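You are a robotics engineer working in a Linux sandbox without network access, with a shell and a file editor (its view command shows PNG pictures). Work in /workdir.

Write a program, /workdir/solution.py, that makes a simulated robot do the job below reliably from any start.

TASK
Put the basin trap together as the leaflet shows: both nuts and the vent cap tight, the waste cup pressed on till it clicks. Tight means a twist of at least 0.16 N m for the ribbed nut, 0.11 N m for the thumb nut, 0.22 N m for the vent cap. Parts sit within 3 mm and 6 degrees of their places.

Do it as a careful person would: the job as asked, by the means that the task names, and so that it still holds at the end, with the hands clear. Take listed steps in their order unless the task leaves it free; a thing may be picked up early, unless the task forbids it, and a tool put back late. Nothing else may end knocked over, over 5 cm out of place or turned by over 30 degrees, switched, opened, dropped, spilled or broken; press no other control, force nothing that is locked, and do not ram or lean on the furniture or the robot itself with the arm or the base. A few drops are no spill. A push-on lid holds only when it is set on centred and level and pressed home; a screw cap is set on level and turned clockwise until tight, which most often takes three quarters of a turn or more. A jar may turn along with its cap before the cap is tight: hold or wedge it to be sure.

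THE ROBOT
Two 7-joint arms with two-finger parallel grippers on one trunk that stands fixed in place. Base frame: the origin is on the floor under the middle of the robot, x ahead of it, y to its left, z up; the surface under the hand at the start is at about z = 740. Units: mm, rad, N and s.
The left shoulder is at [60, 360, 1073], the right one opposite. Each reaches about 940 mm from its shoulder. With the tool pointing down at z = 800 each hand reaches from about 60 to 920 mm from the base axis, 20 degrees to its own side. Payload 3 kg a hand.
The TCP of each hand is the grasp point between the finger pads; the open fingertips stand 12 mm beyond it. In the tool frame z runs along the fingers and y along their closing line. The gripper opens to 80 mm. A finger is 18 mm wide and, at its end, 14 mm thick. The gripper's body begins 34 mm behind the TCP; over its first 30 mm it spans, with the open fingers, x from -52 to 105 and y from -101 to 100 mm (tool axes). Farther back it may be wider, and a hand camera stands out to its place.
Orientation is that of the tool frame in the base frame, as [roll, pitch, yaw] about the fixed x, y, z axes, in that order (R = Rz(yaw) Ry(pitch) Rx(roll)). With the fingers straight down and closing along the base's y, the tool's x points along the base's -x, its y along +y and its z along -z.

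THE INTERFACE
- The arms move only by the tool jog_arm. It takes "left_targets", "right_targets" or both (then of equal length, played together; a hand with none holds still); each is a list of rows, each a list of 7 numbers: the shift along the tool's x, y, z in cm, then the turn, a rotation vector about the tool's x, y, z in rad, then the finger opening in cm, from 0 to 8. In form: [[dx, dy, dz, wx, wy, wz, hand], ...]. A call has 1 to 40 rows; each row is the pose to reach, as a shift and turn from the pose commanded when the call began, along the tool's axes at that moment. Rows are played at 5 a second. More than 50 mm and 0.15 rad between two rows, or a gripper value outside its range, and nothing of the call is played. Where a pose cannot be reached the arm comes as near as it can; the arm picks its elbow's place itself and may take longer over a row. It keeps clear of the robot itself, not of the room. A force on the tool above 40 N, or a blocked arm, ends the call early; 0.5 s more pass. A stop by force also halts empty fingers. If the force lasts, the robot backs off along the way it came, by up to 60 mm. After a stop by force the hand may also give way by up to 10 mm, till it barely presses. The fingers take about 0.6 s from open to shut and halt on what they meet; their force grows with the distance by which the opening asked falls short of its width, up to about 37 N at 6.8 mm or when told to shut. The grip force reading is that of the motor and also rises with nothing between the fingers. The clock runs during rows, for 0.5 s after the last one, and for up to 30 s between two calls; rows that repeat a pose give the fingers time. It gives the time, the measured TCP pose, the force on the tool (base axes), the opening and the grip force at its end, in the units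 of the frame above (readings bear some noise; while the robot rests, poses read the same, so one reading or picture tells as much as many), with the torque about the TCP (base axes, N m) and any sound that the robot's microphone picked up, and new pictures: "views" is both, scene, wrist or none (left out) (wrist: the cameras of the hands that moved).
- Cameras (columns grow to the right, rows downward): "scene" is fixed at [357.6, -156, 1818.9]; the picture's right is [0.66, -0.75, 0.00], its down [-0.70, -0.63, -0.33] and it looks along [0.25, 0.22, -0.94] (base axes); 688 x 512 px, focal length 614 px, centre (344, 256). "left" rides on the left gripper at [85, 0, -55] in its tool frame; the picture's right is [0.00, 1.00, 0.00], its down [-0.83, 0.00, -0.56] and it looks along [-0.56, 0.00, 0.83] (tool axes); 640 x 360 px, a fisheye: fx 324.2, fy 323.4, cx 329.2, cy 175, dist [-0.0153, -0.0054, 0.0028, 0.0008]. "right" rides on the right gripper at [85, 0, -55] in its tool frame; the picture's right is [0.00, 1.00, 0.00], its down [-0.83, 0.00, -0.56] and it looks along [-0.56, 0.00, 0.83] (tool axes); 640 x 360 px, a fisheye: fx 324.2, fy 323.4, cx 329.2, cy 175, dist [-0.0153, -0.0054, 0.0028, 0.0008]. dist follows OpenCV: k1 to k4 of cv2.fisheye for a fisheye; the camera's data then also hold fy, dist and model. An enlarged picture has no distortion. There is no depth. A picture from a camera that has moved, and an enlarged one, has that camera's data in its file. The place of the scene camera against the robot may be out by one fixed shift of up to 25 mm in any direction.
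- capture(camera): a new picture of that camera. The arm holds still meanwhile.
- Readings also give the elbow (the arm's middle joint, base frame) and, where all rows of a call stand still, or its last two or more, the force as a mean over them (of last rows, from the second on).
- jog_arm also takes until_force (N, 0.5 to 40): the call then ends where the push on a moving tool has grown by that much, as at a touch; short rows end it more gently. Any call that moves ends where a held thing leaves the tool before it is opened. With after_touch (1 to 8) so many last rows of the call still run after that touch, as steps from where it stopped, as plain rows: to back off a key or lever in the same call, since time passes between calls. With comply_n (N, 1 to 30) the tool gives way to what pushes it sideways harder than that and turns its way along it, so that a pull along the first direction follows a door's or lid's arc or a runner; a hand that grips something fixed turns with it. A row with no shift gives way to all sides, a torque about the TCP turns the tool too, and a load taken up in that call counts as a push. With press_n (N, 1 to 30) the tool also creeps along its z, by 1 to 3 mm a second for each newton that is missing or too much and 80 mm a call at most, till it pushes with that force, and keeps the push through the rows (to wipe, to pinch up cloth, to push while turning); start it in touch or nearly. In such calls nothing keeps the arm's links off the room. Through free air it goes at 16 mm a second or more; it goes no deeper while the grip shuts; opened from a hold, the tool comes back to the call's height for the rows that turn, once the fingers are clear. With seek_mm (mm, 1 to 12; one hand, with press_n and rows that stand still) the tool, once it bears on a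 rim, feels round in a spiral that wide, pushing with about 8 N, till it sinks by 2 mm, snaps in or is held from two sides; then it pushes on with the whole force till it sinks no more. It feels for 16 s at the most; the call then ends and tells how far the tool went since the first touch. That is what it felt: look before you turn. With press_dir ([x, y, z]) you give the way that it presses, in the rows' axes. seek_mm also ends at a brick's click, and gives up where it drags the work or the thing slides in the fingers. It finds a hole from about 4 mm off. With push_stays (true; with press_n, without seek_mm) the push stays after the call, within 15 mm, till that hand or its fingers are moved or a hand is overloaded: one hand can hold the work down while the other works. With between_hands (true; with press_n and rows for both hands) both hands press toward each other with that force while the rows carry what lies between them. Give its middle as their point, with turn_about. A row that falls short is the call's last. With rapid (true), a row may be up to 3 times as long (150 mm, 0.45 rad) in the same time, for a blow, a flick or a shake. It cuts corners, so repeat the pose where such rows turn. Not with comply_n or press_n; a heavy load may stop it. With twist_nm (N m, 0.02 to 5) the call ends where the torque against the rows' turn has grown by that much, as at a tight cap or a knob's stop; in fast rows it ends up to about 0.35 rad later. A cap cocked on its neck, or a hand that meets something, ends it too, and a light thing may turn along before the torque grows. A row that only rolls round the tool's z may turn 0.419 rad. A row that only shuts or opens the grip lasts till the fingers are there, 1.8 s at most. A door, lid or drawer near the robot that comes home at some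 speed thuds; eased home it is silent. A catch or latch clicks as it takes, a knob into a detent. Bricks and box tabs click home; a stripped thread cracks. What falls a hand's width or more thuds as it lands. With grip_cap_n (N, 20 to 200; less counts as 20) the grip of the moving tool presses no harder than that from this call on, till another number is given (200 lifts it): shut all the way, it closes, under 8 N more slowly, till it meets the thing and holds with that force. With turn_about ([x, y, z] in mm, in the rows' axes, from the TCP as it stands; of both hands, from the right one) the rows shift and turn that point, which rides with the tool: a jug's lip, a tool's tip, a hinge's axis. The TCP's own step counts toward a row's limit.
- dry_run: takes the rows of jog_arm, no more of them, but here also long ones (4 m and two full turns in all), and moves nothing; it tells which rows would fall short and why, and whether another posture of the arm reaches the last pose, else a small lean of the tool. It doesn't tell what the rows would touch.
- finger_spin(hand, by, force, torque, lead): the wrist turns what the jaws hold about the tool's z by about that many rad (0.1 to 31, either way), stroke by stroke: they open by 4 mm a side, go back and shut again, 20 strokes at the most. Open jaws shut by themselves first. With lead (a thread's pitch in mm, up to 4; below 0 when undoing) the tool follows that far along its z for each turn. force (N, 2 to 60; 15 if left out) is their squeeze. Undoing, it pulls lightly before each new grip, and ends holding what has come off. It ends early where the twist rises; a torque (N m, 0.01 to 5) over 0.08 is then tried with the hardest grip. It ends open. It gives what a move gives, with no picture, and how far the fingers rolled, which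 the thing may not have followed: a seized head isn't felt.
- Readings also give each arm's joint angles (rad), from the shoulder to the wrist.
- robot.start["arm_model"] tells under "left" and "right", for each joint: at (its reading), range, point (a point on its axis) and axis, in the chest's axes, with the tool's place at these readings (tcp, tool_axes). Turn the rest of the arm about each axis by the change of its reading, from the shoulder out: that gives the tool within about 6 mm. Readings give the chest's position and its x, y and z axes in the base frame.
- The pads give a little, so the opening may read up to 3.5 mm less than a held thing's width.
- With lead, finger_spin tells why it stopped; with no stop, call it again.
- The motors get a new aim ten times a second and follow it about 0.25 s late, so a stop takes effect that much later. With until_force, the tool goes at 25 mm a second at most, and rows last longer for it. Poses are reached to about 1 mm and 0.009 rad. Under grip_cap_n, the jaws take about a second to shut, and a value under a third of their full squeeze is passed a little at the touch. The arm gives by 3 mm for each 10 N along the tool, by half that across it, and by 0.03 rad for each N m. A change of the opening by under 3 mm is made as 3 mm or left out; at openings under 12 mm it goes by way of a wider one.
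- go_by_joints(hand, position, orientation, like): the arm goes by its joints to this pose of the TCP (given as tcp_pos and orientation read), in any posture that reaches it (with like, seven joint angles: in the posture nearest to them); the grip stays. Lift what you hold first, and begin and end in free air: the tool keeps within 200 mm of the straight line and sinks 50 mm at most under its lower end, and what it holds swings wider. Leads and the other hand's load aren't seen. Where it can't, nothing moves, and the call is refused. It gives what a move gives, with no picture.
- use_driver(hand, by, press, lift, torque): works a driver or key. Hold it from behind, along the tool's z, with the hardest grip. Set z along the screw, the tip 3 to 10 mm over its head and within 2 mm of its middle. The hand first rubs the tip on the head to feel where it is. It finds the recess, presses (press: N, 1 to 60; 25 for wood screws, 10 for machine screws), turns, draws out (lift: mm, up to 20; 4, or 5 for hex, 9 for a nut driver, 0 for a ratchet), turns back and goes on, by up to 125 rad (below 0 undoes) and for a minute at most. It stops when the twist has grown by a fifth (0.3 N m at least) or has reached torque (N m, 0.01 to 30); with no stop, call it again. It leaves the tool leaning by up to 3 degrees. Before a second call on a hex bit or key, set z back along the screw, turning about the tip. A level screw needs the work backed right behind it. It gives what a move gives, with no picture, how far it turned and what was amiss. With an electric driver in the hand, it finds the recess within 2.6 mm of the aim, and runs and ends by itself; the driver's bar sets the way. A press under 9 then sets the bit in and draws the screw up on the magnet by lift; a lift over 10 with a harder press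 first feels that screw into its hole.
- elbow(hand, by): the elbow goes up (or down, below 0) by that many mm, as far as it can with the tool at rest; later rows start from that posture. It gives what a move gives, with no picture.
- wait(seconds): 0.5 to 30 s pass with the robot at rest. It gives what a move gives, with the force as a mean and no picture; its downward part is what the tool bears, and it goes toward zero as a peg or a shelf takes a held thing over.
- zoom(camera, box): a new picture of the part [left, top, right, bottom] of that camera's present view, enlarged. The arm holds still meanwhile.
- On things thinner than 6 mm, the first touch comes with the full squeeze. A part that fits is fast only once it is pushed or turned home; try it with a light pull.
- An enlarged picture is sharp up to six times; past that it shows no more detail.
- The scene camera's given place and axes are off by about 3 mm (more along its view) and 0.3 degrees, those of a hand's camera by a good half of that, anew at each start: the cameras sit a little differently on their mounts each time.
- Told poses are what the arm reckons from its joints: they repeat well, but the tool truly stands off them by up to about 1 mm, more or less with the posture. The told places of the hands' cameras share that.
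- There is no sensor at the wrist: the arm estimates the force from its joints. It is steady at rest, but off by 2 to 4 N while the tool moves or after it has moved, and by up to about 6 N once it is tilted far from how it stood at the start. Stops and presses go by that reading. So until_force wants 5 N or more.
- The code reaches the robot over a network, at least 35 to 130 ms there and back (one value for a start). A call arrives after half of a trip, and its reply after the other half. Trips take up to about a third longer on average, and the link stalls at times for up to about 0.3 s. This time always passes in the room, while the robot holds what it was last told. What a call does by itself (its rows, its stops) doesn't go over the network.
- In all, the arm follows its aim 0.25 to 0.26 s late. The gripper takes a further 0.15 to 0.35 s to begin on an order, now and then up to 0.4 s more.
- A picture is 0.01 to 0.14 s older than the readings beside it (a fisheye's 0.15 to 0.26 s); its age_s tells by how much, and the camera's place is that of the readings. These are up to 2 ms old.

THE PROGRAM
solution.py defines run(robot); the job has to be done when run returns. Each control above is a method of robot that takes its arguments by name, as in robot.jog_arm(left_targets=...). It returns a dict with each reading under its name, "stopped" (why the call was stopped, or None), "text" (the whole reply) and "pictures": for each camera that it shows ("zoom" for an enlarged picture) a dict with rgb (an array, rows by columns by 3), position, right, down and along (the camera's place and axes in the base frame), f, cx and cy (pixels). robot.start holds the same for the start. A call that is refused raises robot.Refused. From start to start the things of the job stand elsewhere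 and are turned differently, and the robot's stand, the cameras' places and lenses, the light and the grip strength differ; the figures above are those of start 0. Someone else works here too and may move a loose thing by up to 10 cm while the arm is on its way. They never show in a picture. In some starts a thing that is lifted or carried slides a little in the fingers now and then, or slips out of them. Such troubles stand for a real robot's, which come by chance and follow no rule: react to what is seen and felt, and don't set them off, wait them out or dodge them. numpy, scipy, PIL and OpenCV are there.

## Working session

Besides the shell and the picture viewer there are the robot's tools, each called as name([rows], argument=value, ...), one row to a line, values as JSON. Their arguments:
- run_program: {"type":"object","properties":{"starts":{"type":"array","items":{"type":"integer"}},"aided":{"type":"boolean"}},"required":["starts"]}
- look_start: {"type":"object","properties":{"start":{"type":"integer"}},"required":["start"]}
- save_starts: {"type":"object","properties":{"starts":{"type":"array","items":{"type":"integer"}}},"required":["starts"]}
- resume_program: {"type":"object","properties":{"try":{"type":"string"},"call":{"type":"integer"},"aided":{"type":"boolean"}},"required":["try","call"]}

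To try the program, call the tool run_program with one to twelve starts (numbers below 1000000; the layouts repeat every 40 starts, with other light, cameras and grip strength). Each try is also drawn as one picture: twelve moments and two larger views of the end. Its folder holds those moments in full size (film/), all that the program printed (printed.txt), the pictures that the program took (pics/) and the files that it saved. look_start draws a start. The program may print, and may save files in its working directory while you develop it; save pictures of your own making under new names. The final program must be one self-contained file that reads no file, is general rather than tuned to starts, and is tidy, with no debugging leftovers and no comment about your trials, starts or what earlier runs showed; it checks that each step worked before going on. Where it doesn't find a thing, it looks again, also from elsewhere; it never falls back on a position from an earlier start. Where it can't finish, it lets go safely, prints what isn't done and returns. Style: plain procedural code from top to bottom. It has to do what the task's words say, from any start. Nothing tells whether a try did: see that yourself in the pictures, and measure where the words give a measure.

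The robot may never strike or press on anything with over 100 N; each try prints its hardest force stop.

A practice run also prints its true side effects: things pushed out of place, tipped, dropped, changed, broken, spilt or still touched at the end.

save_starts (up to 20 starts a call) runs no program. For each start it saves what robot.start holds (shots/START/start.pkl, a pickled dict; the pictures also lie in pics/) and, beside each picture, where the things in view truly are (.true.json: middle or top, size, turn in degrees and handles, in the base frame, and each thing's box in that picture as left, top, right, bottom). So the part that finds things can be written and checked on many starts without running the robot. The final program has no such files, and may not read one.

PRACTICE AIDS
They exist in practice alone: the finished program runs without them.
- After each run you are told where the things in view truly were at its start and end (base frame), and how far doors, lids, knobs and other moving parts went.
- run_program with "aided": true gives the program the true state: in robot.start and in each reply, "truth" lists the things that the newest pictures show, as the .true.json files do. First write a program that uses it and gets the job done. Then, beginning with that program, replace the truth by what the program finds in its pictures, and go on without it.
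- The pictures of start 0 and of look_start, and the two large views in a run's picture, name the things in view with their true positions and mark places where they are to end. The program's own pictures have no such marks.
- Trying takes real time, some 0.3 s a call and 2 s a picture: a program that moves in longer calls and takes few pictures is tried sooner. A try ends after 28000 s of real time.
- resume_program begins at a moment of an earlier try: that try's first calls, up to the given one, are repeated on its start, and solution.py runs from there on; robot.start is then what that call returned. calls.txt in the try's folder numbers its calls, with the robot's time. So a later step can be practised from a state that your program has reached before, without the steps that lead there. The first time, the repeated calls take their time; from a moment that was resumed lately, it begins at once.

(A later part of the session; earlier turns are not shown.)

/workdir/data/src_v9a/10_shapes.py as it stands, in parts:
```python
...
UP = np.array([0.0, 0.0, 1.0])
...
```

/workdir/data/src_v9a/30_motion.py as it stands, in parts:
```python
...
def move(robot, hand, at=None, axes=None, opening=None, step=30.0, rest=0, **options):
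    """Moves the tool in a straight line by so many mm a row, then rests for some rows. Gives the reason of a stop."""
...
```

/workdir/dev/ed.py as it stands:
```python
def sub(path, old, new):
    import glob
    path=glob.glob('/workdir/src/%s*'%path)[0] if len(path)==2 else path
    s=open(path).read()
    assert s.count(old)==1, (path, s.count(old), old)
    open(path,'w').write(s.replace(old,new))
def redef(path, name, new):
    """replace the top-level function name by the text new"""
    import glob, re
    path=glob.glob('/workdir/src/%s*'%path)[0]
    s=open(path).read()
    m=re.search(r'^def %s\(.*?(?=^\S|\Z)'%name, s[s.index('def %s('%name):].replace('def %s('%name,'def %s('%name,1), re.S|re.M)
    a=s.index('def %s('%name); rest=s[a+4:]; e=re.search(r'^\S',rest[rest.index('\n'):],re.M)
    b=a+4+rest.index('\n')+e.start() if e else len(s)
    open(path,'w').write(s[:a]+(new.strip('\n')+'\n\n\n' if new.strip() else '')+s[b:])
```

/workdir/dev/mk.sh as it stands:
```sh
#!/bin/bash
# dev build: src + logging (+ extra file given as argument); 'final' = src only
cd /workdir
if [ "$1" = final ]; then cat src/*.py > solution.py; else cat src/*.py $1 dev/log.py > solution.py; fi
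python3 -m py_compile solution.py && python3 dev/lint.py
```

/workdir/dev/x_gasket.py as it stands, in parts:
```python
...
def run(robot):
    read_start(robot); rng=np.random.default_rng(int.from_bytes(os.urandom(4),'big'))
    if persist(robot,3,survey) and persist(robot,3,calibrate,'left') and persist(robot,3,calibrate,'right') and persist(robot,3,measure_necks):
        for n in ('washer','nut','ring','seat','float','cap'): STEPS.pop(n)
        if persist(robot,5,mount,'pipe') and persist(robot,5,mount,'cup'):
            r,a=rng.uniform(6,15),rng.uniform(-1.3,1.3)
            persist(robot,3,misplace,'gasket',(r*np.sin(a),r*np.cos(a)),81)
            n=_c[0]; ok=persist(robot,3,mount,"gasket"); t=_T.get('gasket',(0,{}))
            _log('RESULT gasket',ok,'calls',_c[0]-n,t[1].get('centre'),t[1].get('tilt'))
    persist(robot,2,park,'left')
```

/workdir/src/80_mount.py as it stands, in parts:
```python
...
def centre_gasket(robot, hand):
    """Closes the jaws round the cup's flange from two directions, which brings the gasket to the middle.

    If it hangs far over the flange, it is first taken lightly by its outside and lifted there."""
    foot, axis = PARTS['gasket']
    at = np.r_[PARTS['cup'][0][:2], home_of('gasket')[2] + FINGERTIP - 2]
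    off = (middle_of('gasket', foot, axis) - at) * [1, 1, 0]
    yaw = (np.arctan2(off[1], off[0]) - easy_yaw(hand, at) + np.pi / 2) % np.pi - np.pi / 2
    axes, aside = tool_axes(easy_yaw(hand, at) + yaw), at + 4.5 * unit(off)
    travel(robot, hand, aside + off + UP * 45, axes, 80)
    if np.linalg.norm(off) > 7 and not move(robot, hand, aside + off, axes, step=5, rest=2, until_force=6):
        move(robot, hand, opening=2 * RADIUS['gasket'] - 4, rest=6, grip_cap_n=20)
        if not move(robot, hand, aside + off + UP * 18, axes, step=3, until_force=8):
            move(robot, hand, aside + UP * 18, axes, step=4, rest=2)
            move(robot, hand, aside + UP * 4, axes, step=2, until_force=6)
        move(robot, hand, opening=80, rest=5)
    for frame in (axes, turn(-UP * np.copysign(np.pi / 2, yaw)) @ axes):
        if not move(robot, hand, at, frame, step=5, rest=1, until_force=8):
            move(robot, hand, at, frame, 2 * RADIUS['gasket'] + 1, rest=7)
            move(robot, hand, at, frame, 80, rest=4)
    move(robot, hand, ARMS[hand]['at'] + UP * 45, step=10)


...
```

```bash
cd /workdir; for s in 106; do echo "== $s"; sed -n '/DROPPED/,$p' runs/064_start$s/log.txt | grep -E "DROPPED|-> \(arr|centre_gasket|FIT.*in_place|RESULT|TROUBLE|TOUCH" | sed 's/centre_gasket<settle_ring/cg/; s/d(tool).*share/share/' | cut -c1-150 | head -52; done; for s in 100 104 647 140 146 649 658; do echo "== $s";  sed -n '/DROPPED/,$p' runs/064_start$s/log.txt | grep -E "DROPPED|-> \(arr|RESULT|TROUBLE|left the" | sed 's/centre_gasket<settle_ring/cg/' | cut -c1-120 | head -8; done
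```

```text
== 106
[105 t239] DROPPED gasket (np.float64(6.490011571564685), np.float64(12.714079068524681))
[107 t241]   -> (array([602.69, -25.67, 941.08]), array([0.32, 0.2 , 0.93]))
[109 t256] cg  l [607.2 -22.7 949.1] w 80.0 F [ 0.1 -1.3  1. ] {'until_force': 6} 
[110 t259] cg  l [607.2 -22.7 949.2] w 56.2 F [ 0.1 -1.3  1. ]  
[111 t260] cg  l [607.7 -22.5 964. ] w 53.0 F [-0.3 -0.8 -0.9] {'until_force': 8} ['stopped in row 6 (left hand): the held thing left the tool; the co
[112 t262] cg  l [607.6 -22.4 963.8] w 80.0 F [-0.3 -0.7 -0.7]  
[113 t264] cg  l [590.9 -34.5 950. ] w 80.0 F [ 1.9 -0.7  0.6] {'until_force': 8} 
[114 t266] cg  l [590.9 -34.2 949.2] w 57.7 F [ 0.7 -0.6  0.4]  
[115 t268] cg  l [590.9 -34.2 949.3] w 79.6 F [ 0.6 -0.7  0.3]  
[116 t271] cg  l [590.9 -34.3 949.7] w 79.6 F [ 0.2 -0.7  0.5] {'until_force': 8} 
[117 t273] cg  l [591.1 -34.3 950. ] w 57.7 F [-0.2 -0.5  3.3]  
[118 t275] cg  l [591.1 -34.2 949.9] w 80.0 F [ 0.3 -1.1  1.6]  
[119 t276] cg  l [591.1 -33.7 994.9] w 80.0 F [0.  0.2 0.4]  
[122 t284] press_down<settle_ring  l [591.7 -34.8 960.6] w 43.7 F [0.5 0.1 0.1] {'until_force': 6} ['TOUCH']
[126 t295] press_down<settle_ring  l [591.5 -34.  958.5] w 43.7 F [ 0.6 -1.5  0.1] {'until_force': 6} ['TOUCH']
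[129 t300]   FIT 34 in_place gasket [590.05 -34.78 934.13] share 0.54 sup -16 col 0.29  true [602.0, -24.0, 943.0] tilt 23
[129 t300]   FIT 35 in_place gasket [590.44 -35.34 936.07] share 0.60 sup -17 col 0.30  true [602.0, -24.0, 943.0] tilt 23
[132 t304]   -> (array([601.56, -24.57, 940.36]), array([0.31, 0.24, 0.92]))
[140 t327] !! TROUBLE in mount the black gasket is not where it should be
[143 t330]   -> (array([602.04, -24.37, 940.8 ]), array([0.3 , 0.23, 0.92]))
[145 t343] cg  l [606.6 -20.5 949.8] w 80.0 F [ 0.4 -1.2  1.4] {'until_force': 6} 
[146 t346] cg  l [606.7 -20.5 949.9] w 56.2 F [ 0.3 -1.2  1.4]  
[147 t346] cg  l [606.3 -20.8 957.5] w 51.9 F [-0.2 -0.3  0.4] {'until_force': 8} ['stopped in row 3 (left hand): the held thing left the tool; the co
[148 t349] cg  l [606.3 -20.7 957.5] w 79.6 F [-0.2 -0.4  0.5]  
[149 t350] cg  l [591.5 -34.4 949.2] w 79.6 F [ 0.5 -0.8  1.3] {'until_force': 8} 
[150 t353] cg  l [590.7 -33.9 949.9] w 57.7 F [ 1.4 -0.7  0.8]  
[151 t354] cg  l [590.6 -34.3 949.3] w 79.6 F [ 0.5 -0.9  0. ]  
[152 t357] cg  l [591.2 -34.3 949.9] w 79.6 F [ 0.5 -0.4  1. ] {'until_force': 8} 
[153 t360] cg  l [591.4 -34.2 949.8] w 57.7 F [ 0.2 -0.4  1.5]  
[154 t361] cg  l [590.5 -34.1 949.5] w 79.6 F [ 0.2 -0.6  0.9]  
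[155 t363] cg  l [590.5 -34.2 994.6] w 79.6 F [0.6 0.2 0.2]  
[158 t371] press_down<settle_ring  l [591.  -34.2 960.3] w 43.7 F [ 1.1 -1.4  1.2] {'until_force': 6} ['TOUCH']
[162 t381] press_down<settle_ring  l [591.8 -34.5 959.5] w 43.7 F [0.2 0.4 0.2] {'until_force': 6} ['TOUCH']
[165 t386]   FIT 61 in_place gasket [590.11 -34.77 934.11] share 0.53 sup -20 col 0.29  true [602.0, -25.0, 943.0] tilt 22
[165 t386]   FIT 62 in_place gasket [590.38 -36.1  934.79] share 0.60 sup -18 col 0.29  true [602.0, -25.0, 943.0] tilt 22
[168 t390]   -> (array([601.84, -24.71, 940.44]), array([0.3 , 0.23, 0.93]))
[176 t409] !! TROUBLE in mount the black gasket is not where it should be
[179 t412]   -> (array([603.62, -26.9 , 940.29]), array([0.34, 0.19, 0.92]))
[181 t425] cg  l [608.3 -24.3 949.5] w 80.0 F [ 0.1 -0.3  1.4] {'until_force': 6} 
[182 t428] cg  l [608.2 -24.3 949.7] w 56.6 F [ 0.4 -1.5  1.6]  
[183 t429] cg  l [609.  -24.3 958. ] w 51.9 F [ 0.4 -1.4  0.1] {'until_force': 8} ['stopped in row 4 (left hand): the held thing left the tool; the co
[184 t431] cg  l [608.6 -24.2 957.9] w 80.0 F [ 0.3 -1.4  0.6]  
[185 t433] cg  l [591.3 -34.4 949.9] w 80.0 F [0.6 0.4 0.8] {'until_force': 8} 
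[186 t435] cg  l [591.3 -34.4 950. ] w 57.7 F [0.5 0.6 0.7]  
[187 t436] cg  l [591.3 -34.4 950.1] w 80.0 F [0.5 0.4 0.6]  
[188 t440] cg  l [590.4 -34.1 949.1] w 80.0 F [ 1.  -0.8 -0.4] {'until_force': 8} 
[189 t442] cg  l [590.9 -34.5 949.6] w 57.7 F [-0.1  0.1  0.2]  
[190 t443] cg  l [591.  -34.1 949.6] w 80.0 F [0.2 0.4 0.5]  
[191 t445] cg  l [591.6 -34.6 995.2] w 80.0 F [-0.9 -0.9 -0.5]  
[194 t453] press_down<settle_ring  l [591.8 -34.7 959.8] w 44.1 F [ 1.1 -1.1  1.6] {'until_force': 6} ['TOUCH']
[198 t464] press_down<settle_ring  l [591.3 -34.5 960.3] w 44.1 F [ 0.4 -1.1  2.7] {'until_force': 6} ['TOUCH']
[201 t468]   FIT 88 in_place gasket [590.06 -35.03 934.06] share 0.49 sup -20 col 0.28  true [604.0, -28.0, 943.0] tilt 23
== 100
[109 t248] DROPPED gasket (np.float64(-6.512066886195879), np.float64(5.985457959527064))
[111 t252]   -> (array([745.72,  23.5 , 942.35]), array([0.12, 0.19, 0.97]))
[135 t315] RESULT gasket True calls 26 [740.0, 15.0, 943.0] 0
== 104
[106 t251] DROPPED gasket (np.float64(-2.888613906563461), np.float64(11.846275439383218))
[108 t254]   -> (array([653.3 , 116.52, 940.75]), array([0.34, 0.06, 0.94]))
[132 t317] RESULT gasket True calls 26 [640.0, 114.0, 943.0] 0
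== 647
[115 t259] DROPPED gasket (np.float64(-1.385865120200603), np.float64(12.001145954748084))
[119 t271]   -> (array([ 526.34, -177.56,  940.33]), array([-0.33,  0.19,  0.93]))
[144 t334] RESULT gasket True calls 29 [540.0, -185.0, 943.0] 0
== 140
[106 t253] DROPPED gasket (np.float64(-6.252641270936272), np.float64(2.9255953306933824))
[108 t257]   -> (array([743.73,  19.04, 942.54]), array([0.1 , 0.1 , 0.99]))
[126 t308] RESULT gasket True calls 20 [741.0, 15.0, 943.0] 0
== 146
[104 t234] DROPPED gasket (np.float64(10.484415623992533), np.float64(3.1424446753102764))
[106 t236]   -> (array([591.78, -24.12, 941.81]), array([0.04, 0.31, 0.95]))
[110 t253] cg  l [591.9 -19.  959. ] w 52.3 F [-1.2  1.8 -0.7] {'until_force': 8} ['stopped in row 4 (left hand): the he
[128 t294] RESULT gasket True calls 24 [591.0, -34.0, 943.0] 0
== 649
[109 t246] DROPPED gasket (np.float64(-12.77516408294767), np.float64(5.536083534066161))
[111 t249]   -> (array([546.7 ,   1.98, 940.25]), array([ 0.21, -0.32,  0.92]))
[135 t312] RESULT gasket True calls 26 [539.0, 16.0, 943.0] 0
== 658
[120 t276] DROPPED gasket (np.float64(5.431466251725413), np.float64(7.136860668409127))
[122 t281]   -> (array([777.61, 123.48, 939.75]), array([-0.34,  0.19,  0.92]))
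[146 t345] RESULT gasket True calls 26 [790.0, 115.0, 943.0] 0
```

```bash
cd /workdir; python3 - <<'E'
import sys; sys.path.insert(0,'dev')
from ed import *
sub('80','''        if not move(robot, hand, aside + off + UP * 18, axes, step=3, until_force=8):
            move(robot, hand, aside + UP * 18, axes, step=4, rest=2)
''','''        if not move(robot, hand, aside + UP * 12, axes, step=6, rest=1, until_force=8):
''')
E
sed -i 's/rng.uniform(6,15)/rng.uniform(9,15)/' dev/x_gasket.py; dev/mk.sh dev/x_gasket.py
```

```text
unused: []
longest line 143
```

run_program(starts=[100,106,104,140,146,186], aided=true)

```text
start 100: the program ran to its end; ended at 322 s after 136 calls; force stops 0; side effects: none; picture: runs/065_start100/film.png
truly, at the start (base frame, mm): inlet pipe middle [602.0, 58.0, 782.0], turned 36.0 degrees; blue washer middle [787.0, 182.0, 761.0], turned -93.0 degrees; red ring middle [799.0, 421.0, 759.0], turned -93.0 degrees; valve seat middle [588.0, -212.0, 752.0], turned 22.0 degrees; valve float middle [544.0, -391.0, 756.0], turned -34.0 degrees; black gasket middle [791.0, 259.0, 760.0], turned -93.0 degrees; strainer middle [795.0, 344.0, 762.0], turned -93.0 degrees; drain cover middle [741.0, -307.0, 751.0], turned 49.0 degrees; ribbed nut middle [531.0, 38.0, 753.0], turned -19.0 degrees; vent cap middle [582.0, -81.0, 761.0], turned -71.0 degrees; waste cup middle [612.0, 279.0, 774.0], turned -29.0 degrees; thumb nut middle [720.0, -227.0, 746.0], turned 153.0 degrees; ribbed board middle [793.0, 299.0, 748.0], turned -93.0 degrees
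truly, at the end (base frame, mm): inlet pipe middle [740.0, 15.0, 877.0], turned 38.0 degrees; blue washer middle [787.0, 182.0, 761.0], turned -93.0 degrees; red ring middle [799.0, 421.0, 759.0], turned -93.0 degrees; valve seat middle [588.0, -212.0, 752.0], turned 22.0 degrees; valve float middle [544.0, -391.0, 756.0], turned -34.0 degrees; black gasket middle [741.0, 15.0, 943.0], turned -113.0 degrees; strainer middle [795.0, 344.0, 762.0], turned -93.0 degrees; drain cover middle [741.0, -307.0, 751.0], turned 49.0 degrees; ribbed nut middle [531.0, 38.0, 753.0], turned -19.0 degrees; vent cap middle [582.0, -81.0, 761.0], turned -71.0 degrees; waste cup middle [740.0, 15.0, 934.0], turned -48.0 degrees; thumb nut middle [720.0, -227.0, 746.0], turned 153.0 degrees

start 106: the program ran to its end; ended at 390 s after 128 calls; force stops 0; side effects: none; picture: runs/065_start106/film.png
truly, at the start (base frame, mm): inlet pipe middle [467.0, 90.0, 782.0], turned 91.0 degrees; blue washer middle [608.0, 80.0, 761.0], turned -90.0 degrees; red ring middle [609.0, 320.0, 759.0], turned -90.0 degrees; valve seat middle [690.0, -87.0, 752.0], turned 27.0 degrees; valve float middle [451.0, -4.0, 756.0], turned -12.0 degrees; black gasket middle [609.0, 158.0, 760.0], turned -90.0 degrees; strainer middle [609.0, 243.0, 762.0], turned -90.0 degrees; drain cover middle [682.0, -355.0, 751.0], turned -1.0 degrees; ribbed nut middle [450.0, 348.0, 753.0], turned 171.0 degrees; vent cap middle [420.0, -364.0, 761.0], turned 104.0 degrees; waste cup middle [715.0, 176.0, 774.0], turned -99.0 degrees; thumb nut middle [520.0, -237.0, 746.0], turned -59.0 degrees; ribbed board middle [609.0, 198.0, 748.0], turned -90.0 degrees
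truly, at the end (base frame, mm): inlet pipe middle [590.0, -35.0, 877.0], turned 87.0 degrees; blue washer middle [608.0, 80.0, 761.0], turned -90.0 degrees; red ring middle [609.0, 320.0, 759.0], turned -90.0 degrees; valve seat middle [690.0, -87.0, 752.0], turned 27.0 degrees; valve float middle [451.0, -4.0, 756.0], turned -12.0 degrees; black gasket middle [609.0, 158.0, 760.0], turned -90.0 degrees; strainer middle [451.0, 110.0, 745.0], turned -149.0 degrees; drain cover middle [682.0, -355.0, 751.0], turned -1.0 degrees; ribbed nut middle [450.0, 348.0, 753.0], turned 171.0 degrees; vent cap middle [420.0, -364.0, 761.0], turned 104.0 degrees; waste cup middle [659.0, 261.0, 765.0], turned 128.0 degrees; thumb nut middle [520.0, -237.0, 746.0], turned -59.0 degrees
Trouble: the waste cup slipped out of the fingers.
Trouble: the waste cup is not where it should be.
Trouble: no hand gets at the waste cup.
Trouble: no hand gets at the waste cup.
Trouble: no hand gets at the waste cup.

start 104: the program ran to its end; ended at 370 s after 152 calls; force stops 0; side effects: none; picture: runs/065_start104/film.png
truly, at the start (base frame, mm): inlet pipe middle [536.0, 319.0, 782.0], turned -24.0 degrees; blue washer middle [705.0, 293.0, 761.0], turned -98.0 degrees; red ring middle [737.0, 531.0, 759.0], turned -98.0 degrees; valve seat middle [510.0, 13.0, 752.0], turned -85.0 degrees; valve float middle [464.0, -68.0, 756.0], turned -133.0 degrees; black gasket middle [715.0, 371.0, 760.0], turned -98.0 degrees; strainer middle [727.0, 455.0, 762.0], turned -98.0 degrees; drain cover middle [511.0, -274.0, 751.0], turned 72.0 degrees; ribbed nut middle [447.0, 24.0, 753.0], turned -103.0 degrees; vent cap middle [717.0, -320.0, 761.0], turned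 -55.0 degrees; waste cup middle [503.0, 180.0, 774.0], turned -109.0 degrees; thumb nut middle [596.0, -219.0, 746.0], turned 36.0 degrees
truly, at the end (base frame, mm): inlet pipe middle [640.0, 115.0, 877.0], turned -40.0 degrees; blue washer middle [705.0, 293.0, 761.0], turned -98.0 degrees; red ring middle [737.0, 531.0, 759.0], turned -98.0 degrees; valve seat middle [510.0, 13.0, 752.0], turned -85.0 degrees; valve float middle [464.0, -68.0, 756.0], turned -133.0 degrees; black gasket middle [640.0, 115.0, 943.0], turned 170.0 degrees; strainer middle [727.0, 455.0, 762.0], turned -98.0 degrees; drain cover middle [511.0, -274.0, 751.0], turned 72.0 degrees; ribbed nut middle [447.0, 24.0, 753.0], turned -103.0 degrees; vent cap middle [717.0, -320.0, 761.0], turned -55.0 degrees; waste cup middle [640.0, 115.0, 934.0], turned -109.0 degrees; thumb nut middle [596.0, -219.0, 746.0], turned 36.0 degrees
Trouble: the black gasket slipped out of the fingers.

start 140: the program ran to its end; ended at 349 s after 139 calls; force stops 0; side effects: none; picture: runs/065_start140/film.png
truly, at the start (base frame, mm): inlet pipe middle [602.0, 58.0, 782.0], turned 36.0 degrees; blue washer middle [787.0, 181.0, 761.0], turned -93.0 degrees; red ring middle [799.0, 421.0, 759.0], turned -93.0 degrees; valve seat middle [588.0, -212.0, 752.0], turned 21.0 degrees; valve float middle [544.0, -392.0, 756.0], turned -34.0 degrees; black gasket middle [791.0, 259.0, 760.0], turned -93.0 degrees; strainer middle [795.0, 344.0, 762.0], turned -93.0 degrees; drain cover middle [741.0, -308.0, 751.0], turned 49.0 degrees; ribbed nut middle [531.0, 38.0, 753.0], turned -19.0 degrees; vent cap middle [582.0, -81.0, 761.0], turned -71.0 degrees; waste cup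 middle [613.0, 279.0, 774.0], turned -29.0 degrees; thumb nut middle [720.0, -227.0, 746.0], turned 153.0 degrees; ribbed board middle [793.0, 299.0, 748.0], turned -93.0 degrees
truly, at the end (base frame, mm): inlet pipe middle [739.0, 15.0, 877.0], turned 37.0 degrees; blue washer middle [787.0, 181.0, 761.0], turned -93.0 degrees; red ring middle [799.0, 421.0, 759.0], turned -93.0 degrees; valve seat middle [588.0, -212.0, 752.0], turned 21.0 degrees; valve float middle [544.0, -392.0, 756.0], turned -34.0 degrees; black gasket middle [739.0, 15.0, 943.0], turned -117.0 degrees; strainer middle [795.0, 344.0, 762.0], turned -93.0 degrees; drain cover middle [741.0, -308.0, 751.0], turned 49.0 degrees; ribbed nut middle [531.0, 38.0, 753.0], turned -19.0 degrees; vent cap middle [582.0, -81.0, 761.0], turned -71.0 degrees; waste cup middle [739.0, 15.0, 934.0], turned -48.0 degrees; thumb nut middle [720.0, -227.0, 746.0], turned 153.0 degrees

start 146: the program ran to its end; ended at 306 s after 130 calls; force stops 0; side effects: none; picture: runs/065_start146/film.png
truly, at the start (base frame, mm): inlet pipe middle [467.0, 91.0, 782.0], turned 91.0 degrees; blue washer middle [608.0, 80.0, 761.0], turned -90.0 degrees; red ring middle [609.0, 320.0, 759.0], turned -90.0 degrees; valve seat middle [691.0, -87.0, 752.0], turned 27.0 degrees; valve float middle [451.0, -4.0, 756.0], turned -12.0 degrees; black gasket middle [609.0, 158.0, 760.0], turned -90.0 degrees; strainer middle [609.0, 243.0, 762.0], turned -90.0 degrees; drain cover middle [682.0, -355.0, 751.0], turned 0.0 degrees; ribbed nut middle [450.0, 348.0, 753.0], turned 171.0 degrees; vent cap middle [420.0, -364.0, 761.0], turned 104.0 degrees; waste cup middle [715.0, 176.0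, 774.0], turned -99.0 degrees; thumb nut middle [520.0, -237.0, 746.0], turned -59.0 degrees; ribbed board middle [609.0, 198.0, 748.0], turned -90.0 degrees
truly, at the end (base frame, mm): inlet pipe middle [590.0, -34.0, 877.0], turned 85.0 degrees; blue washer middle [608.0, 80.0, 761.0], turned -90.0 degrees; red ring middle [609.0, 320.0, 759.0], turned -90.0 degrees; valve seat middle [691.0, -87.0, 752.0], turned 27.0 degrees; valve float middle [451.0, -4.0, 756.0], turned -12.0 degrees; black gasket middle [590.0, -34.0, 943.0], turned -113.0 degrees; strainer middle [609.0, 243.0, 762.0], turned -90.0 degrees; drain cover middle [682.0, -355.0, 751.0], turned 0.0 degrees; ribbed nut middle [450.0, 348.0, 753.0], turned 171.0 degrees; vent cap middle [420.0, -364.0, 761.0], turned 104.0 degrees; waste cup middle [590.0, -34.0, 934.0], turned -121.0 degrees; thumb nut middle [520.0, -237.0, 746.0], turned -59.0 degrees

start 186: the program ran to its end; ended at 306 s after 132 calls; force stops 0; side effects: none; picture: runs/065_start186/film.png
truly, at the start (base frame, mm): inlet pipe middle [467.0, 91.0, 782.0], turned 91.0 degrees; blue washer middle [608.0, 80.0, 761.0], turned -90.0 degrees; red ring middle [609.0, 320.0, 759.0], turned -90.0 degrees; valve seat middle [691.0, -87.0, 752.0], turned 27.0 degrees; valve float middle [451.0, -4.0, 756.0], turned -12.0 degrees; black gasket middle [609.0, 158.0, 760.0], turned -90.0 degrees; strainer middle [609.0, 243.0, 762.0], turned -90.0 degrees; drain cover middle [682.0, -355.0, 751.0], turned 0.0 degrees; ribbed nut middle [450.0, 348.0, 753.0], turned 171.0 degrees; vent cap middle [420.0, -364.0, 761.0], turned 104.0 degrees; waste cup middle [715.0, 176.0, 774.0], turned -99.0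 degrees; thumb nut middle [520.0, -237.0, 746.0], turned -59.0 degrees; ribbed board middle [609.0, 198.0, 748.0], turned -90.0 degrees
truly, at the end (base frame, mm): inlet pipe middle [590.0, -34.0, 877.0], turned 90.0 degrees; blue washer middle [608.0, 80.0, 761.0], turned -90.0 degrees; red ring middle [609.0, 320.0, 759.0], turned -90.0 degrees; valve seat middle [691.0, -87.0, 752.0], turned 27.0 degrees; valve float middle [451.0, -4.0, 756.0], turned -12.0 degrees; black gasket middle [590.0, -35.0, 943.0], turned -110.0 degrees; strainer middle [609.0, 243.0, 762.0], turned -90.0 degrees; drain cover middle [682.0, -355.0, 751.0], turned 0.0 degrees; ribbed nut middle [450.0, 348.0, 753.0], turned 171.0 degrees; vent cap middle [420.0, -364.0, 761.0], turned 104.0 degrees; waste cup middle [590.0, -34.0, 934.0], turned -121.0 degrees; thumb nut middle [520.0, -237.0, 746.0], turned -59.0 degrees
```

```bash
cd /workdir; cp -r src data/src_v9; for s in 100 104 140 146 186; do sed -n '/DROPPED/,$p' runs/065_start$s/log.txt | grep -E "DROPPED|-> \(arr|RESULT|TROUBLE|left the" | sed 's/centre_gasket<settle_ring/cg/' | cut -c1-110 | head -8; done; echo; sed -n '/== mount cup/,$p' runs/065_start106/log.txt | grep -v -E "examine|raise_elbow|pass_over|park" | cut -c1-190 | head -90
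```

```text
[109 t253] DROPPED gasket (np.float64(0.4504664505111763), np.float64(13.627580037036763))
[111 t257]   -> (array([735.44,  27.15, 941.09]), array([-0.12,  0.32,  0.94]))
[134 t314] RESULT gasket True calls 25 [741.0, 15.0, 943.0] 0
[125 t298] DROPPED gasket (np.float64(2.620741857460964), np.float64(13.794634573692939))
[127 t300]   -> (array([652.08, 121.87, 940.94]), array([0.29, 0.21, 0.93]))
[150 t362] RESULT gasket True calls 25 [640.0, 115.0, 943.0] 0
[112 t276] DROPPED gasket (np.float64(5.982756076192265), np.float64(10.453731161786681))
[114 t280]   -> (array([729.53,  23.22, 940.19]), array([-0.24,  0.24,  0.94]))
[137 t340] RESULT gasket True calls 25 [739.0, 15.0, 943.0] 0
[104 t238] DROPPED gasket (np.float64(-1.644990147017533), np.float64(10.088040136266834))
[106 t241]   -> (array([603.99, -34.91, 940.55]), array([ 0.37, -0.01,  0.93]))
[110 t260] cg  l [596.  -35.4 959.8] w 54.7 F [-0.3  0.2 -0.3] {'until_force': 8} ['stopped in row 4 (left han
[128 t298] RESULT gasket True calls 24 [590.0, -34.0, 943.0] 0
[105 t237] DROPPED gasket (np.float64(-4.389674799453255), np.float64(9.186846637082658))
[107 t239]   -> (array([601.05, -41.01, 941.56]), array([ 0.26, -0.14,  0.96]))
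[130 t297] RESULT gasket True calls 25 [590.0, -35.0, 943.0] 0

[70 t171] == mount cup
[72 t177]   FIT 15 aim_at cup [714.9  176.25 740.11] d(tool) [-2.3 -1.4 -0.1] tilt [-0.   0.2] up 0 share 0.96 sup 128 col 0.89  true [715.0, 176.0, 774.0] tilt 0
[73 t179] take<mount  l [715.6 175.3 825.7] w 71.0 F [ 0.8 -1.2  1. ]  
[74 t182] take<mount  l [714.9 175.7 780.2] w 71.0 F [ 0.8 -1.   1.7] {'until_force': 8} 
[75 t184] take<mount  l [715.  175.9 780. ] w 55.0 F [ 0.6 -1.3  1.5]  
[76 t186] take<mount  l [714.3 176.1 805.4] w 45.2 F [-1.   0.   0.1]  ['stopped in row 4 (left hand): the held thing left the tool; the commanded pose is now the measured one']
[76 t186] !! TROUBLE in mount the waste cup slipped out of the fingers
[76 t186] == mount cup
[76 t186] == search cup
[83 t198]   -> cup[421, -356, 740]0.59 gasket[610, 159, 757]0.77 strainer[610, 244, 757]0.73 thumb[522, -234, 740]0.85 cover[683, -351, 740]0.78
[85 t206]   -> (array([670.98, 203.76, 787.32]), array([-0.43,  0.6 , -0.68]))
[85 t206] == bring cup
[85 t206]   -> False
[85 t206] == bring strainer
[87 t230]   FIT 26 aim_at strainer [609.13 243.18 756.37] d(tool) [-2.9 -2.   0.6] tilt [ 0.2 -0.4] up 0 share 0.96 sup 71 col 0.69  true [609.0, 243.0, 762.0] tilt 0
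[88 t232] take<bring  l [608.  242.6 786. ] w 29.2 F [-0.4 -0.7  1.4]  
[89 t234] take<bring  l [608.8 243.5 773.5] w 29.2 F [ 1.6 -1.6  0.2] {'until_force': 8} 
[90 t235] take<bring  l [609.  243.6 774. ] w 14.8 F [ 1.8 -1.1  2. ]  
[91 t236] take<bring  l [608.3 243.3 798. ] w 14.8 F [-0.7  0.4 -0.8]  
[94 t243] put_down<bring  l [451.3 109.5 756.9] w 14.8 F [-0.1 -0.8  2. ] {'until_force': 6} ['TOUCH']
[95 t245] let_go<put_down  l [450.5 109.6 756.8] w 27.7 F [ 0.3 -0.5  1. ]  
[96 t247] let_go<put_down  l [451.3 109.3 782.1] w 27.7 F [-0.2 -0.2 -0.3]  
[96 t247]   -> True
[96 t247] == bring cup
[99 t256]   FIT 27 aim_at cup [654.13 200.38 792.58] d(tool) [  2.8 -17.   -5.3] tilt [42.1  0.2] up 133 share 0.31 sup -76 col 0.29  true [659.0, 261.0, 765.0] tilt 133
[99 t256] !! TROUBLE in bring the waste cup is not where it should be
[99 t256] !! TROUBLE in mount the waste cup is not where it should be
[99 t256] == mount cup
[99 t256] == search cup
[106 t268]   -> cup[451, 344, 740]0.63 gasket[610, 159, 757]0.75 strainer[451, 111, 740]0.90 thumb[522, -235, 740]0.82 cover[682, -350, 740]0.76
[108 t277]   -> (array([676.52, 278.74, 787.86]), array([-0.52, -0.51, -0.69]))
[108 t277] == bring cup
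[108 t277]   -> False
[108 t277] !! TROUBLE in mount no hand gets at the waste cup
[108 t277] == mount cup
[108 t277] == search cup
[115 t311]   -> cup[453, 346, 740]0.62 gasket[610, 159, 757]0.74 strainer[451, 111, 740]0.91 thumb[522, -233, 740]0.78 cover[682, -351, 740]0.69
[117 t320]   -> (array([676.33, 278.92, 787.89]), array([-0.52, -0.51, -0.69]))
[117 t320] == bring cup
[117 t320]   -> False
[117 t320] !! TROUBLE in mount no hand gets at the waste cup
[117 t320] == mount cup
[117 t320] == search cup
[124 t353]   -> cup[451, 346, 740]0.62 gasket[610, 159, 757]0.74 strainer[451, 112, 740]0.91 thumb[522, -233, 740]0.78 cover[682, -351, 740]0.67
[126 t362]   -> (array([676.37, 278.94, 787.81]), array([-0.52, -0.51, -0.69]))
[126 t362] == bring cup
[126 t362]   -> False
[126 t362] !! TROUBLE in mount no hand gets at the waste cup
[128 t390] END mounted 1 real 377 s cpu 137 s
```

View /workdir/runs/065_start106/film.png

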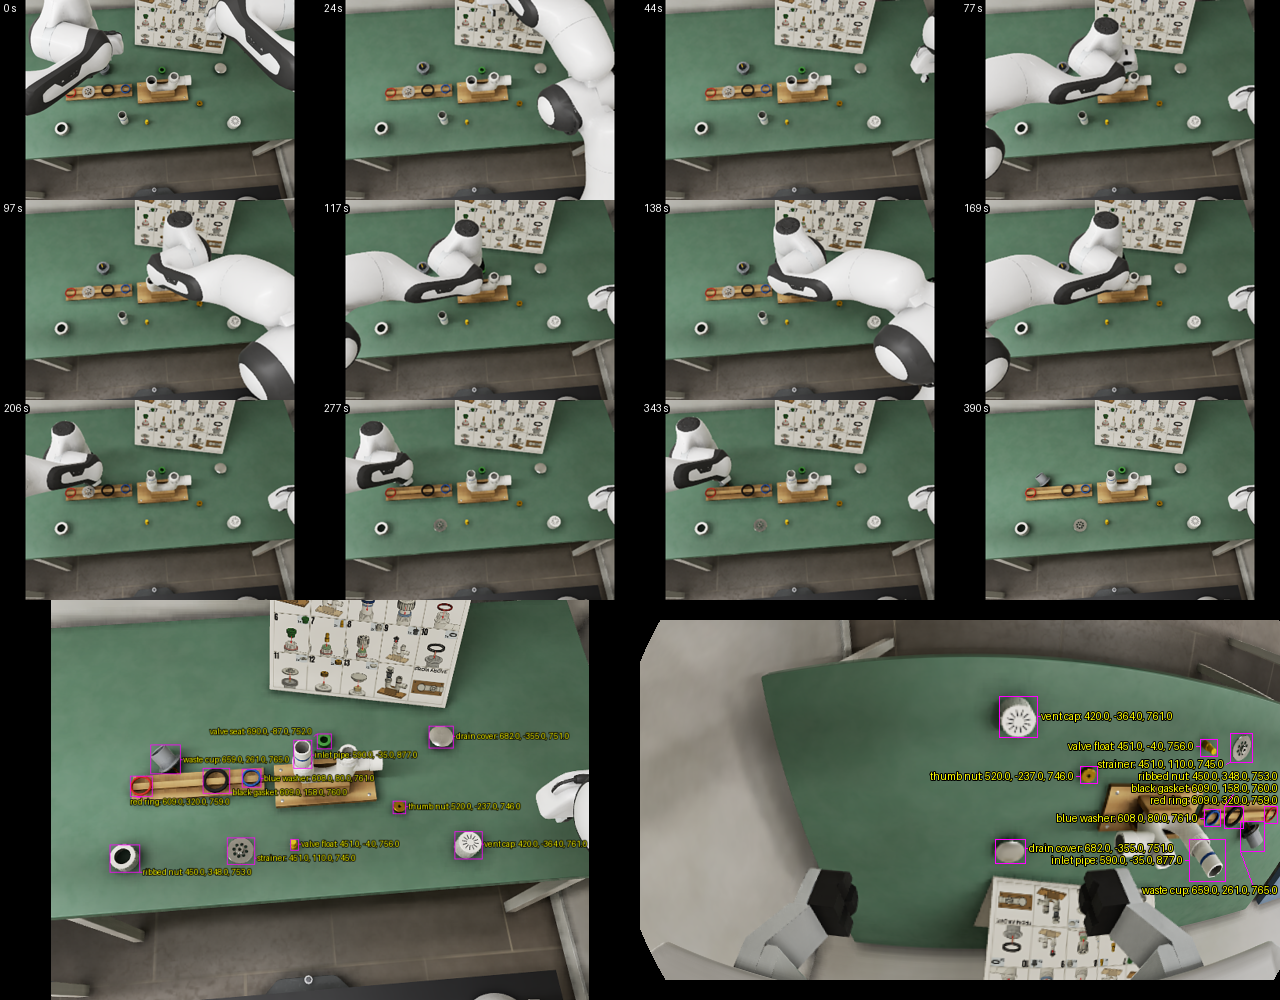

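```bash
cd /workdir; cat dev/t_case.py; ls runs/065_start106/state*; sed -n '/^def any_grips/,/^def aim_at/p' src/70_take.py; cat src/50_reach.py | sed -n '1,140p'
```

```text
"""offline plan for a dropped part: python3 dev/t_case.py RUN:PART ..."""
import sys,re,glob,time; sys.path.insert(0,'dev')
import util,numpy as np
def case(a):
    run,n=a.split(':'); log=open(glob.glob('runs/*%s/log.txt'%run)[0]).read(); log=log[log.index('DROPPED '+n):]
    m=re.search(r'\[(\d+) t\d+\]   -> \(array\((.*?)\), array\((.*?)\)\)',log); c=int(m[1])
    st=max((int(f.split('_')[-1][:-4]),f) for f in glob.glob('runs/*%s/state_*.pkl'%run) if int(f.split('_')[-1][:-4])<=c)[1]
    L=util.state(st[5:]); L['PARTS'][n]=np.array(eval(m[2])),L['unit'](np.array(eval(m[3]))); L['LAST_SEEN'].pop(n,0)
    for h in L['ARMS'].values(): h['holds']=None
    return L,n
if __name__=='__main__':
  for a in sys.argv[1:]:
    L,n=case(a); globals().update(L); foot,axis=PARTS[n]; t=time.time()
    loc=lambda nm,p=None:(((foot if p is None else p)-FIXTURES[nm][0])@turn(UP*FIXTURES[nm][1])).round()
    print(a,'tilt %d'%np.degrees(tilt_of(axis)),'board',loc('board'),'trap',loc('trap'),'leaflet',loc('leaflet'))
    g=straight_grip(n,foot,axis,PARTS)
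    def show(g): return '%s at-foot %s closing.tilt %.2f tooltilt %d ease %.1f board %s'%(g.hand,(g.at-foot).round(),abs(g.axes[:2,1]@unit(axis[:2])),np.degrees(tilt_of(-g.axes[:,2])),g.ease,loc('board',g.at))
    if g:
        for k in range(3):
            print('   straight',show(g)); MISSED.append((g.at,g.axes[:,1])); g=straight_grip(n,foot,axis,PARTS)
            if not g: break
    else:
        G=any_grips(n,PARTS); print('   any',len(G),G and show(G[-1]))
runs/065_start106/state_108.pkl
runs/065_start106/state_117.pkl
runs/065_start106/state_126.pkl
runs/065_start106/state_52.pkl
runs/065_start106/state_70.pkl
runs/065_start106/state_76.pkl
runs/065_start106/state_85.pkl
runs/065_start106/state_96.pkl
runs/065_start106/state_99.pkl
def any_grips(name, parts):
    """All grips that the hands can get on a part when the parts lie as given; the easiest come last."""
    (foot, axis), few = parts[name], (-0.6, -0.4, -0.2, 0, 0.2, 0.4)
    if on_neck(name, foot):
        ways = [([0], (0, 0))]
    elif name in RINGS:
        ways = [(few + (-0.8, 0.6, 0.8), (0, 0), 0, high) for high in (True, False)]
        ways += [(LEANS, (aside, 0), skew) for aside in (-6, 0, 6) for skew in (-0.02, 0.02) if tilt_of(axis) > 0.5]
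    elif upright(name, axis):
        ways = [(LEANS, (0, 0)), *[(few + (-0.1, 0.1), (aside, 4)) for aside in (-6, -3, 0, 3, 6)]]
    else:
        tall = np.ptp(hull_points(name, foot, axis)[:, 2]) > 30
        ways = [(LEANS, (0, 0)), ([0], (-6, 0)), ([0], (6, 0))] + [([0], (0, 12))] * int(tall)
        ways += [(few, (0, 0), skew) for skew in np.radians(range(-75, 91, 15)) if skew and on_its_side(axis)]
    choices = [grip for hand in ARMS for way in ways for grip in grips(hand, name, foot, axis, parts, *way)]
    return sorted((grip for grip in choices if grip.ease >= 0), key=lambda grip: grip.ease)


def over_neck(hand, name, parts, side=1):
    """The choices of holding a part where it is set on. A ring is held at this side of it, tipped at first and then level.

    An arm is stretched to its last few millimetres only where the other one would be, too."""
    rim, field = PARTS[STEPS[name].neck][0], heights(parts, neck_and_parts(name))
    at = rim + UP * (STEPS[name].set_on + GRIP[name][0] + FINGERTIP + 8 * (name in RINGS))
    spare = min(max(within_reach(each, at, tool_axes(0))[1] for each in ARMS) - 6, 7)
    if name not in RINGS:
        return poses_over(hand, at, tool_points(open_for(name)), field, rim[2], spare)
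    aside = side * np.mean(wall_span(name))
    poses = poses_over(hand, at, tool_points(40), field, rim[2], spare, aside)
    frames = np.array([pose.axes for pose in poses]) @ turn([-side * HOOK[name], 0, 0])
    tipped = ease(hand, at + aside * frames[..., 1], frames, tool_points(40), field, rim[2], spare)
    return [pose._replace(ease=min(pose.ease, other)) for pose, other in zip(poses, tipped)]


def straight_grip(name, foot, axis, parts):
    """The easiest grip from straight above by a hand that also gets to the part's neck, if the part can be set on so."""
    options = []
    for hand in ARMS:
        there = easiest(over_neck(hand, name, parts))
        if there and (upright(name, axis) or name in RINGS):
            options += [grip._replace(ease=min(grip.ease, there.ease) + 0.3 * max(grip.ease, there.ease))
                        for grip in grips(hand, name, foot, axis, parts, [0])
                        if grip.ease >= 0 and grip.axes[:, 2] @ axis < -0.92]
    return easiest(options)


def hold_of(name, foot, axis, at, axes):
    """How a part would sit in the tool, and its rims as they lie when it is taken. The pads mostly turn a ring square."""
    holds = {'name': name, 'foot': (foot - at) @ axes, 'axis': axis @ axes, 'width': grip_width(name, axis, axes[:, 1]),
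             'as taken': (hull_points(name, foot, axis) - at) @ axes}
    if name in RINGS and not upright(name, axis):
        holds['foot'] = np.array([0, np.copysign(np.mean(wall_span(name)), holds['foot'][1]), FINGERTIP + GRIP[name][0]])
        holds['axis'] = unit(holds['axis'] * [1, 0, 1] - 0.05 * UP)
    return holds


def aim_at(robot, name, grip):
# ---------------------------------------------------------------- reach and clearance

def chain(hand, joints):
    """For rows of joint angles: the points and the directions of the joints' axes, and the tool's place and axes."""
    model = ARMS[hand]['model']
    spin, shift = np.tile(np.eye(3), (len(joints), 1, 1)), np.zeros((len(joints), 3))
    points, directions = [], []
    for k in range(7):
        points.append(spin @ model['point'][k] + shift)
        directions.append(spin @ model['axis'][k])
        spin = turn(directions[k] * (joints[:, k] - model['at'][k])[:, None]) @ spin
        shift = points[k] - spin @ model['point'][k]
    return np.stack(points, 1), np.stack(directions, 1), spin @ model['tcp'] + shift, spin @ model['tool_axes'].T


def solve_joints(hand, ats, axes, joints):
    """Joint angles for tool poses, sought from the given ones, and how far each set stays from the joints' ends."""
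    low, high = ARMS[hand]['model']['range'].T
    for damping in np.geomspace(100, 3, 30):
        points, directions, at, frames = chain(hand, joints)
        miss = np.c_[ats - at, 300 * Rotation.from_matrix(axes @ frames.transpose(0, 2, 1)).as_rotvec()]
        rates = np.concatenate([np.cross(directions, at[:, None] - points), 300 * directions], 2)
        step = rates @ np.linalg.solve(rates.transpose(0, 2, 1) @ rates + damping ** 2 * np.eye(6), miss[..., None])
        joints = np.clip(joints + np.clip(step[..., 0], -0.4, 0.4), low, high)
    leeway = np.minimum(joints - low, high - joints).min(1)
    return joints, np.where(np.linalg.norm(miss, axis=1) < 0.5, leeway, -1)


def box_skin(x, y, z, step):
    """Points on the faces of a box."""
    sides = [np.linspace(a, b, int(np.ceil((b - a) / step)) + 1) for a, b in (x, y, z)]
    grid = np.stack(np.meshgrid(*sides), -1).reshape(-1, 3)
    return grid[((grid == grid.min(0)) | (grid == grid.max(0))).any(1)]


# The gripper's body, its camera and the last two links in the tool frame, and the lower half of a ball.
HAND = np.vstack([*[box_skin((-x, x), (-101, 101), (z, z), 11)
                    for x, z in zip(np.linspace(21, 30, 6), np.linspace(-33, -100, 6))],
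                  box_skin((-52, -26), (-17, 17), (-90, -49), 12), box_skin((26, 76), (-14, 14), (-95, -60), 14),
                  [88, 0, -57] + box_skin((-13, 13), (-13, 13), (-13, 13), 9) @ turn([0, 0.59, 0]),
                  box_skin((-33, 33), (44, 92), (-157, -106), 16), box_skin((-12, 12), (-101, -44), (-150, -106), 16),
                  *[circle(45 if z > -160 else 49, z, 24) for z in range(-106, -300, -24)]])
BALL = np.vstack([circle(np.sin(a), -np.cos(a), int(3 + 22 * np.sin(a))) for a in np.arange(0.1, 1.6, 0.28)])
# The forearm as balls: how far back from the wrist, how far toward the robot's middle, and the radius.
FOREARM = np.array([(0, -5, 58), (0, 40, 56), (0, 80, 56), (50, 85, 46), (95, 80, 40), (140, 70, 40), (190, 50, 46),
                    (240, 20, 58), (290, 0, 62), (340, 0, 64), (390, 0, 70)])
# The angle of the elbow at which the arm is longest.
STRAIGHT = 0.48


def tool_points(opening, holds=None):
    """Points all over the hand, its fingers and what they hold, in the tool frame."""
    gap = opening / 2
    finger = np.vstack([box_skin((-9, 9), (gap, gap + 15), (-12, 12), 5),
                        box_skin((-11, 11), (gap + 5, gap + 28), (-34, -22), 8)])
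    load = [hull_points(holds['name'], holds['foot'], holds['axis'])] if holds else []
    return np.vstack([HAND, finger, finger * [1, -1, 1], *load])


def arm_points(hand, joints, tool):
    """Points all over the tool and under the forearm, for rows of joint angles."""
    points, directions, at, axes = chain(hand, joints)
    sign = np.sign(ARMS[hand]['shoulder'][1])
    middles = points[:, 4:5] + sign * FOREARM[:, :2] @ (directions[:, 4:6] * [[1], [-1]])
    balls = middles[:, :, None] + FOREARM[:, 2, None, None] * BALL
    return np.concatenate([at[:, None] + tool @ axes.transpose(0, 2, 1), balls.reshape(len(joints), -1, 3)], 1)


def within_reach(hand, ats, axes):
    """Places of the tool, drawn in where the arm would be fully stretched, and how many mm it is short of that."""
    model = ARMS[hand]['model']
    shoulder, elbow, wrist = model['point'][[0, 3, 5]]
    offset, pointing = model['tool_axes'] @ (model['tcp'] - wrist), axes[..., 2]
    line = ats - offset[2] * pointing - shoulder
    line -= np.hypot(*offset[:2]) * unit(line - pointing * (line * pointing).sum(-1, keepdims=True))
    spare = np.linalg.norm(elbow - shoulder) + np.linalg.norm(wrist - elbow) - np.linalg.norm(line, axis=-1)
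    return ats + unit(line * [1, 1, 0]) * 1.1 * np.minimum(spare - 3, 0)[..., None], spare


def elbow_up(hand, ats, axes):
    """The arm's usual posture for tool poses, and how far it stays from the joints' ends."""
    model = ARMS[hand]['model']
    roll = model['axis'][6] @ model['tool_axes'][2]
    seeds = np.tile([0, 0.5, 0, 1.7, 0, 0.94, 0], (len(ats), 1))
    seeds[:, 0] = bearing(hand, ats) * model['axis'][0][2]
    seeds[:, 6] = (bearing(hand, ats) - heading(hand, ats, axes)) * roll
    return solve_joints(hand, within_reach(hand, ats, axes)[0], axes, seeds)


def cells_of(points):
    """The rows and columns of the grid that lie under these points."""
    cells = np.clip(np.round((points[..., :2] - GRID[0, 0]) / CELL), 0, np.array(GRID.shape[:2]) - 1).astype(np.int32)
    return cells[..., 0], cells[..., 1]


def heights(parts, skip=()):
    """The height of the fixtures and of these parts at each cell."""
    solids = [placed(name, box_corners(*block)) for name in FIXTURES if name not in skip for block in BLOCKS[name]]
    for name, (foot, axis) in parts.items():
        rims = hull_points(name, foot, axis).reshape(-1, 20, 3)
        solids += [] if name in skip else list(np.concatenate([rims, np.roll(rims, 1, 0)], 1))
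    field = np.full(GRID.shape[:2], TABLE, np.float32)
    for points in sorted(solids, key=lambda solid: solid[:, 2].max()):
        cv2.fillConvexPoly(field, cv2.convexHull(np.stack(cells_of(points)[::-1], 1)), float(points[:, 2].max()))
    return field


def widened(field, margin):
    size = 2 * round(margin / CELL) + 1
    return cv2.dilate(field, cv2.getStructuringElement(cv2.MORPH_ELLIPSE, (size, size)))


def room(points, field, floor):
    """How many mm, up to 21, each set of points keeps from all that stands out of the floor; -1 if it meets something."""
    cells, kept = cells_of(points), np.full(len(points), -1.0)
    for margin in (0, 3, 6, 9, 15, 21):
        tops = widened(field, margin)[cells]
        kept[(points[..., 2] >= np.where(tops > floor + 0.5, tops + min(margin, 9), floor)).all(1)] = margin
    return kept


def share_in_view(hand, ats, axes, points, field):
    """For each of these tool poses, the share of the points that the hand's camera sees over what stands about."""
    eyes = ats + axes @ ARMS[hand]['lens']['position']
    rays = points + (eyes[:, None, None] - points) * np.linspace(0.08, 0.8, 16)[:, None, None]
    return (rays[..., 2] > field[cells_of(rays)]).all(1).mean(1)


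def other_hand(hand):
    return 'left' if hand == 'right' else 'right'


def resting_pose(hand):
    shoulder = ARMS[hand]['shoulder']
    return shoulder + [290, 70 * np.sign(shoulder[1]), 50], tool_axes(0)


def ease(hand, ats, axes, tool, field, floor, least_spare=4.0):
    """How well the arm stands at each of these tool poses; below 0 it can't, or it comes too near something."""
    (joints, leeway), spare = elbow_up(hand, ats, axes), within_reach(hand, ats, axes)[1]
```

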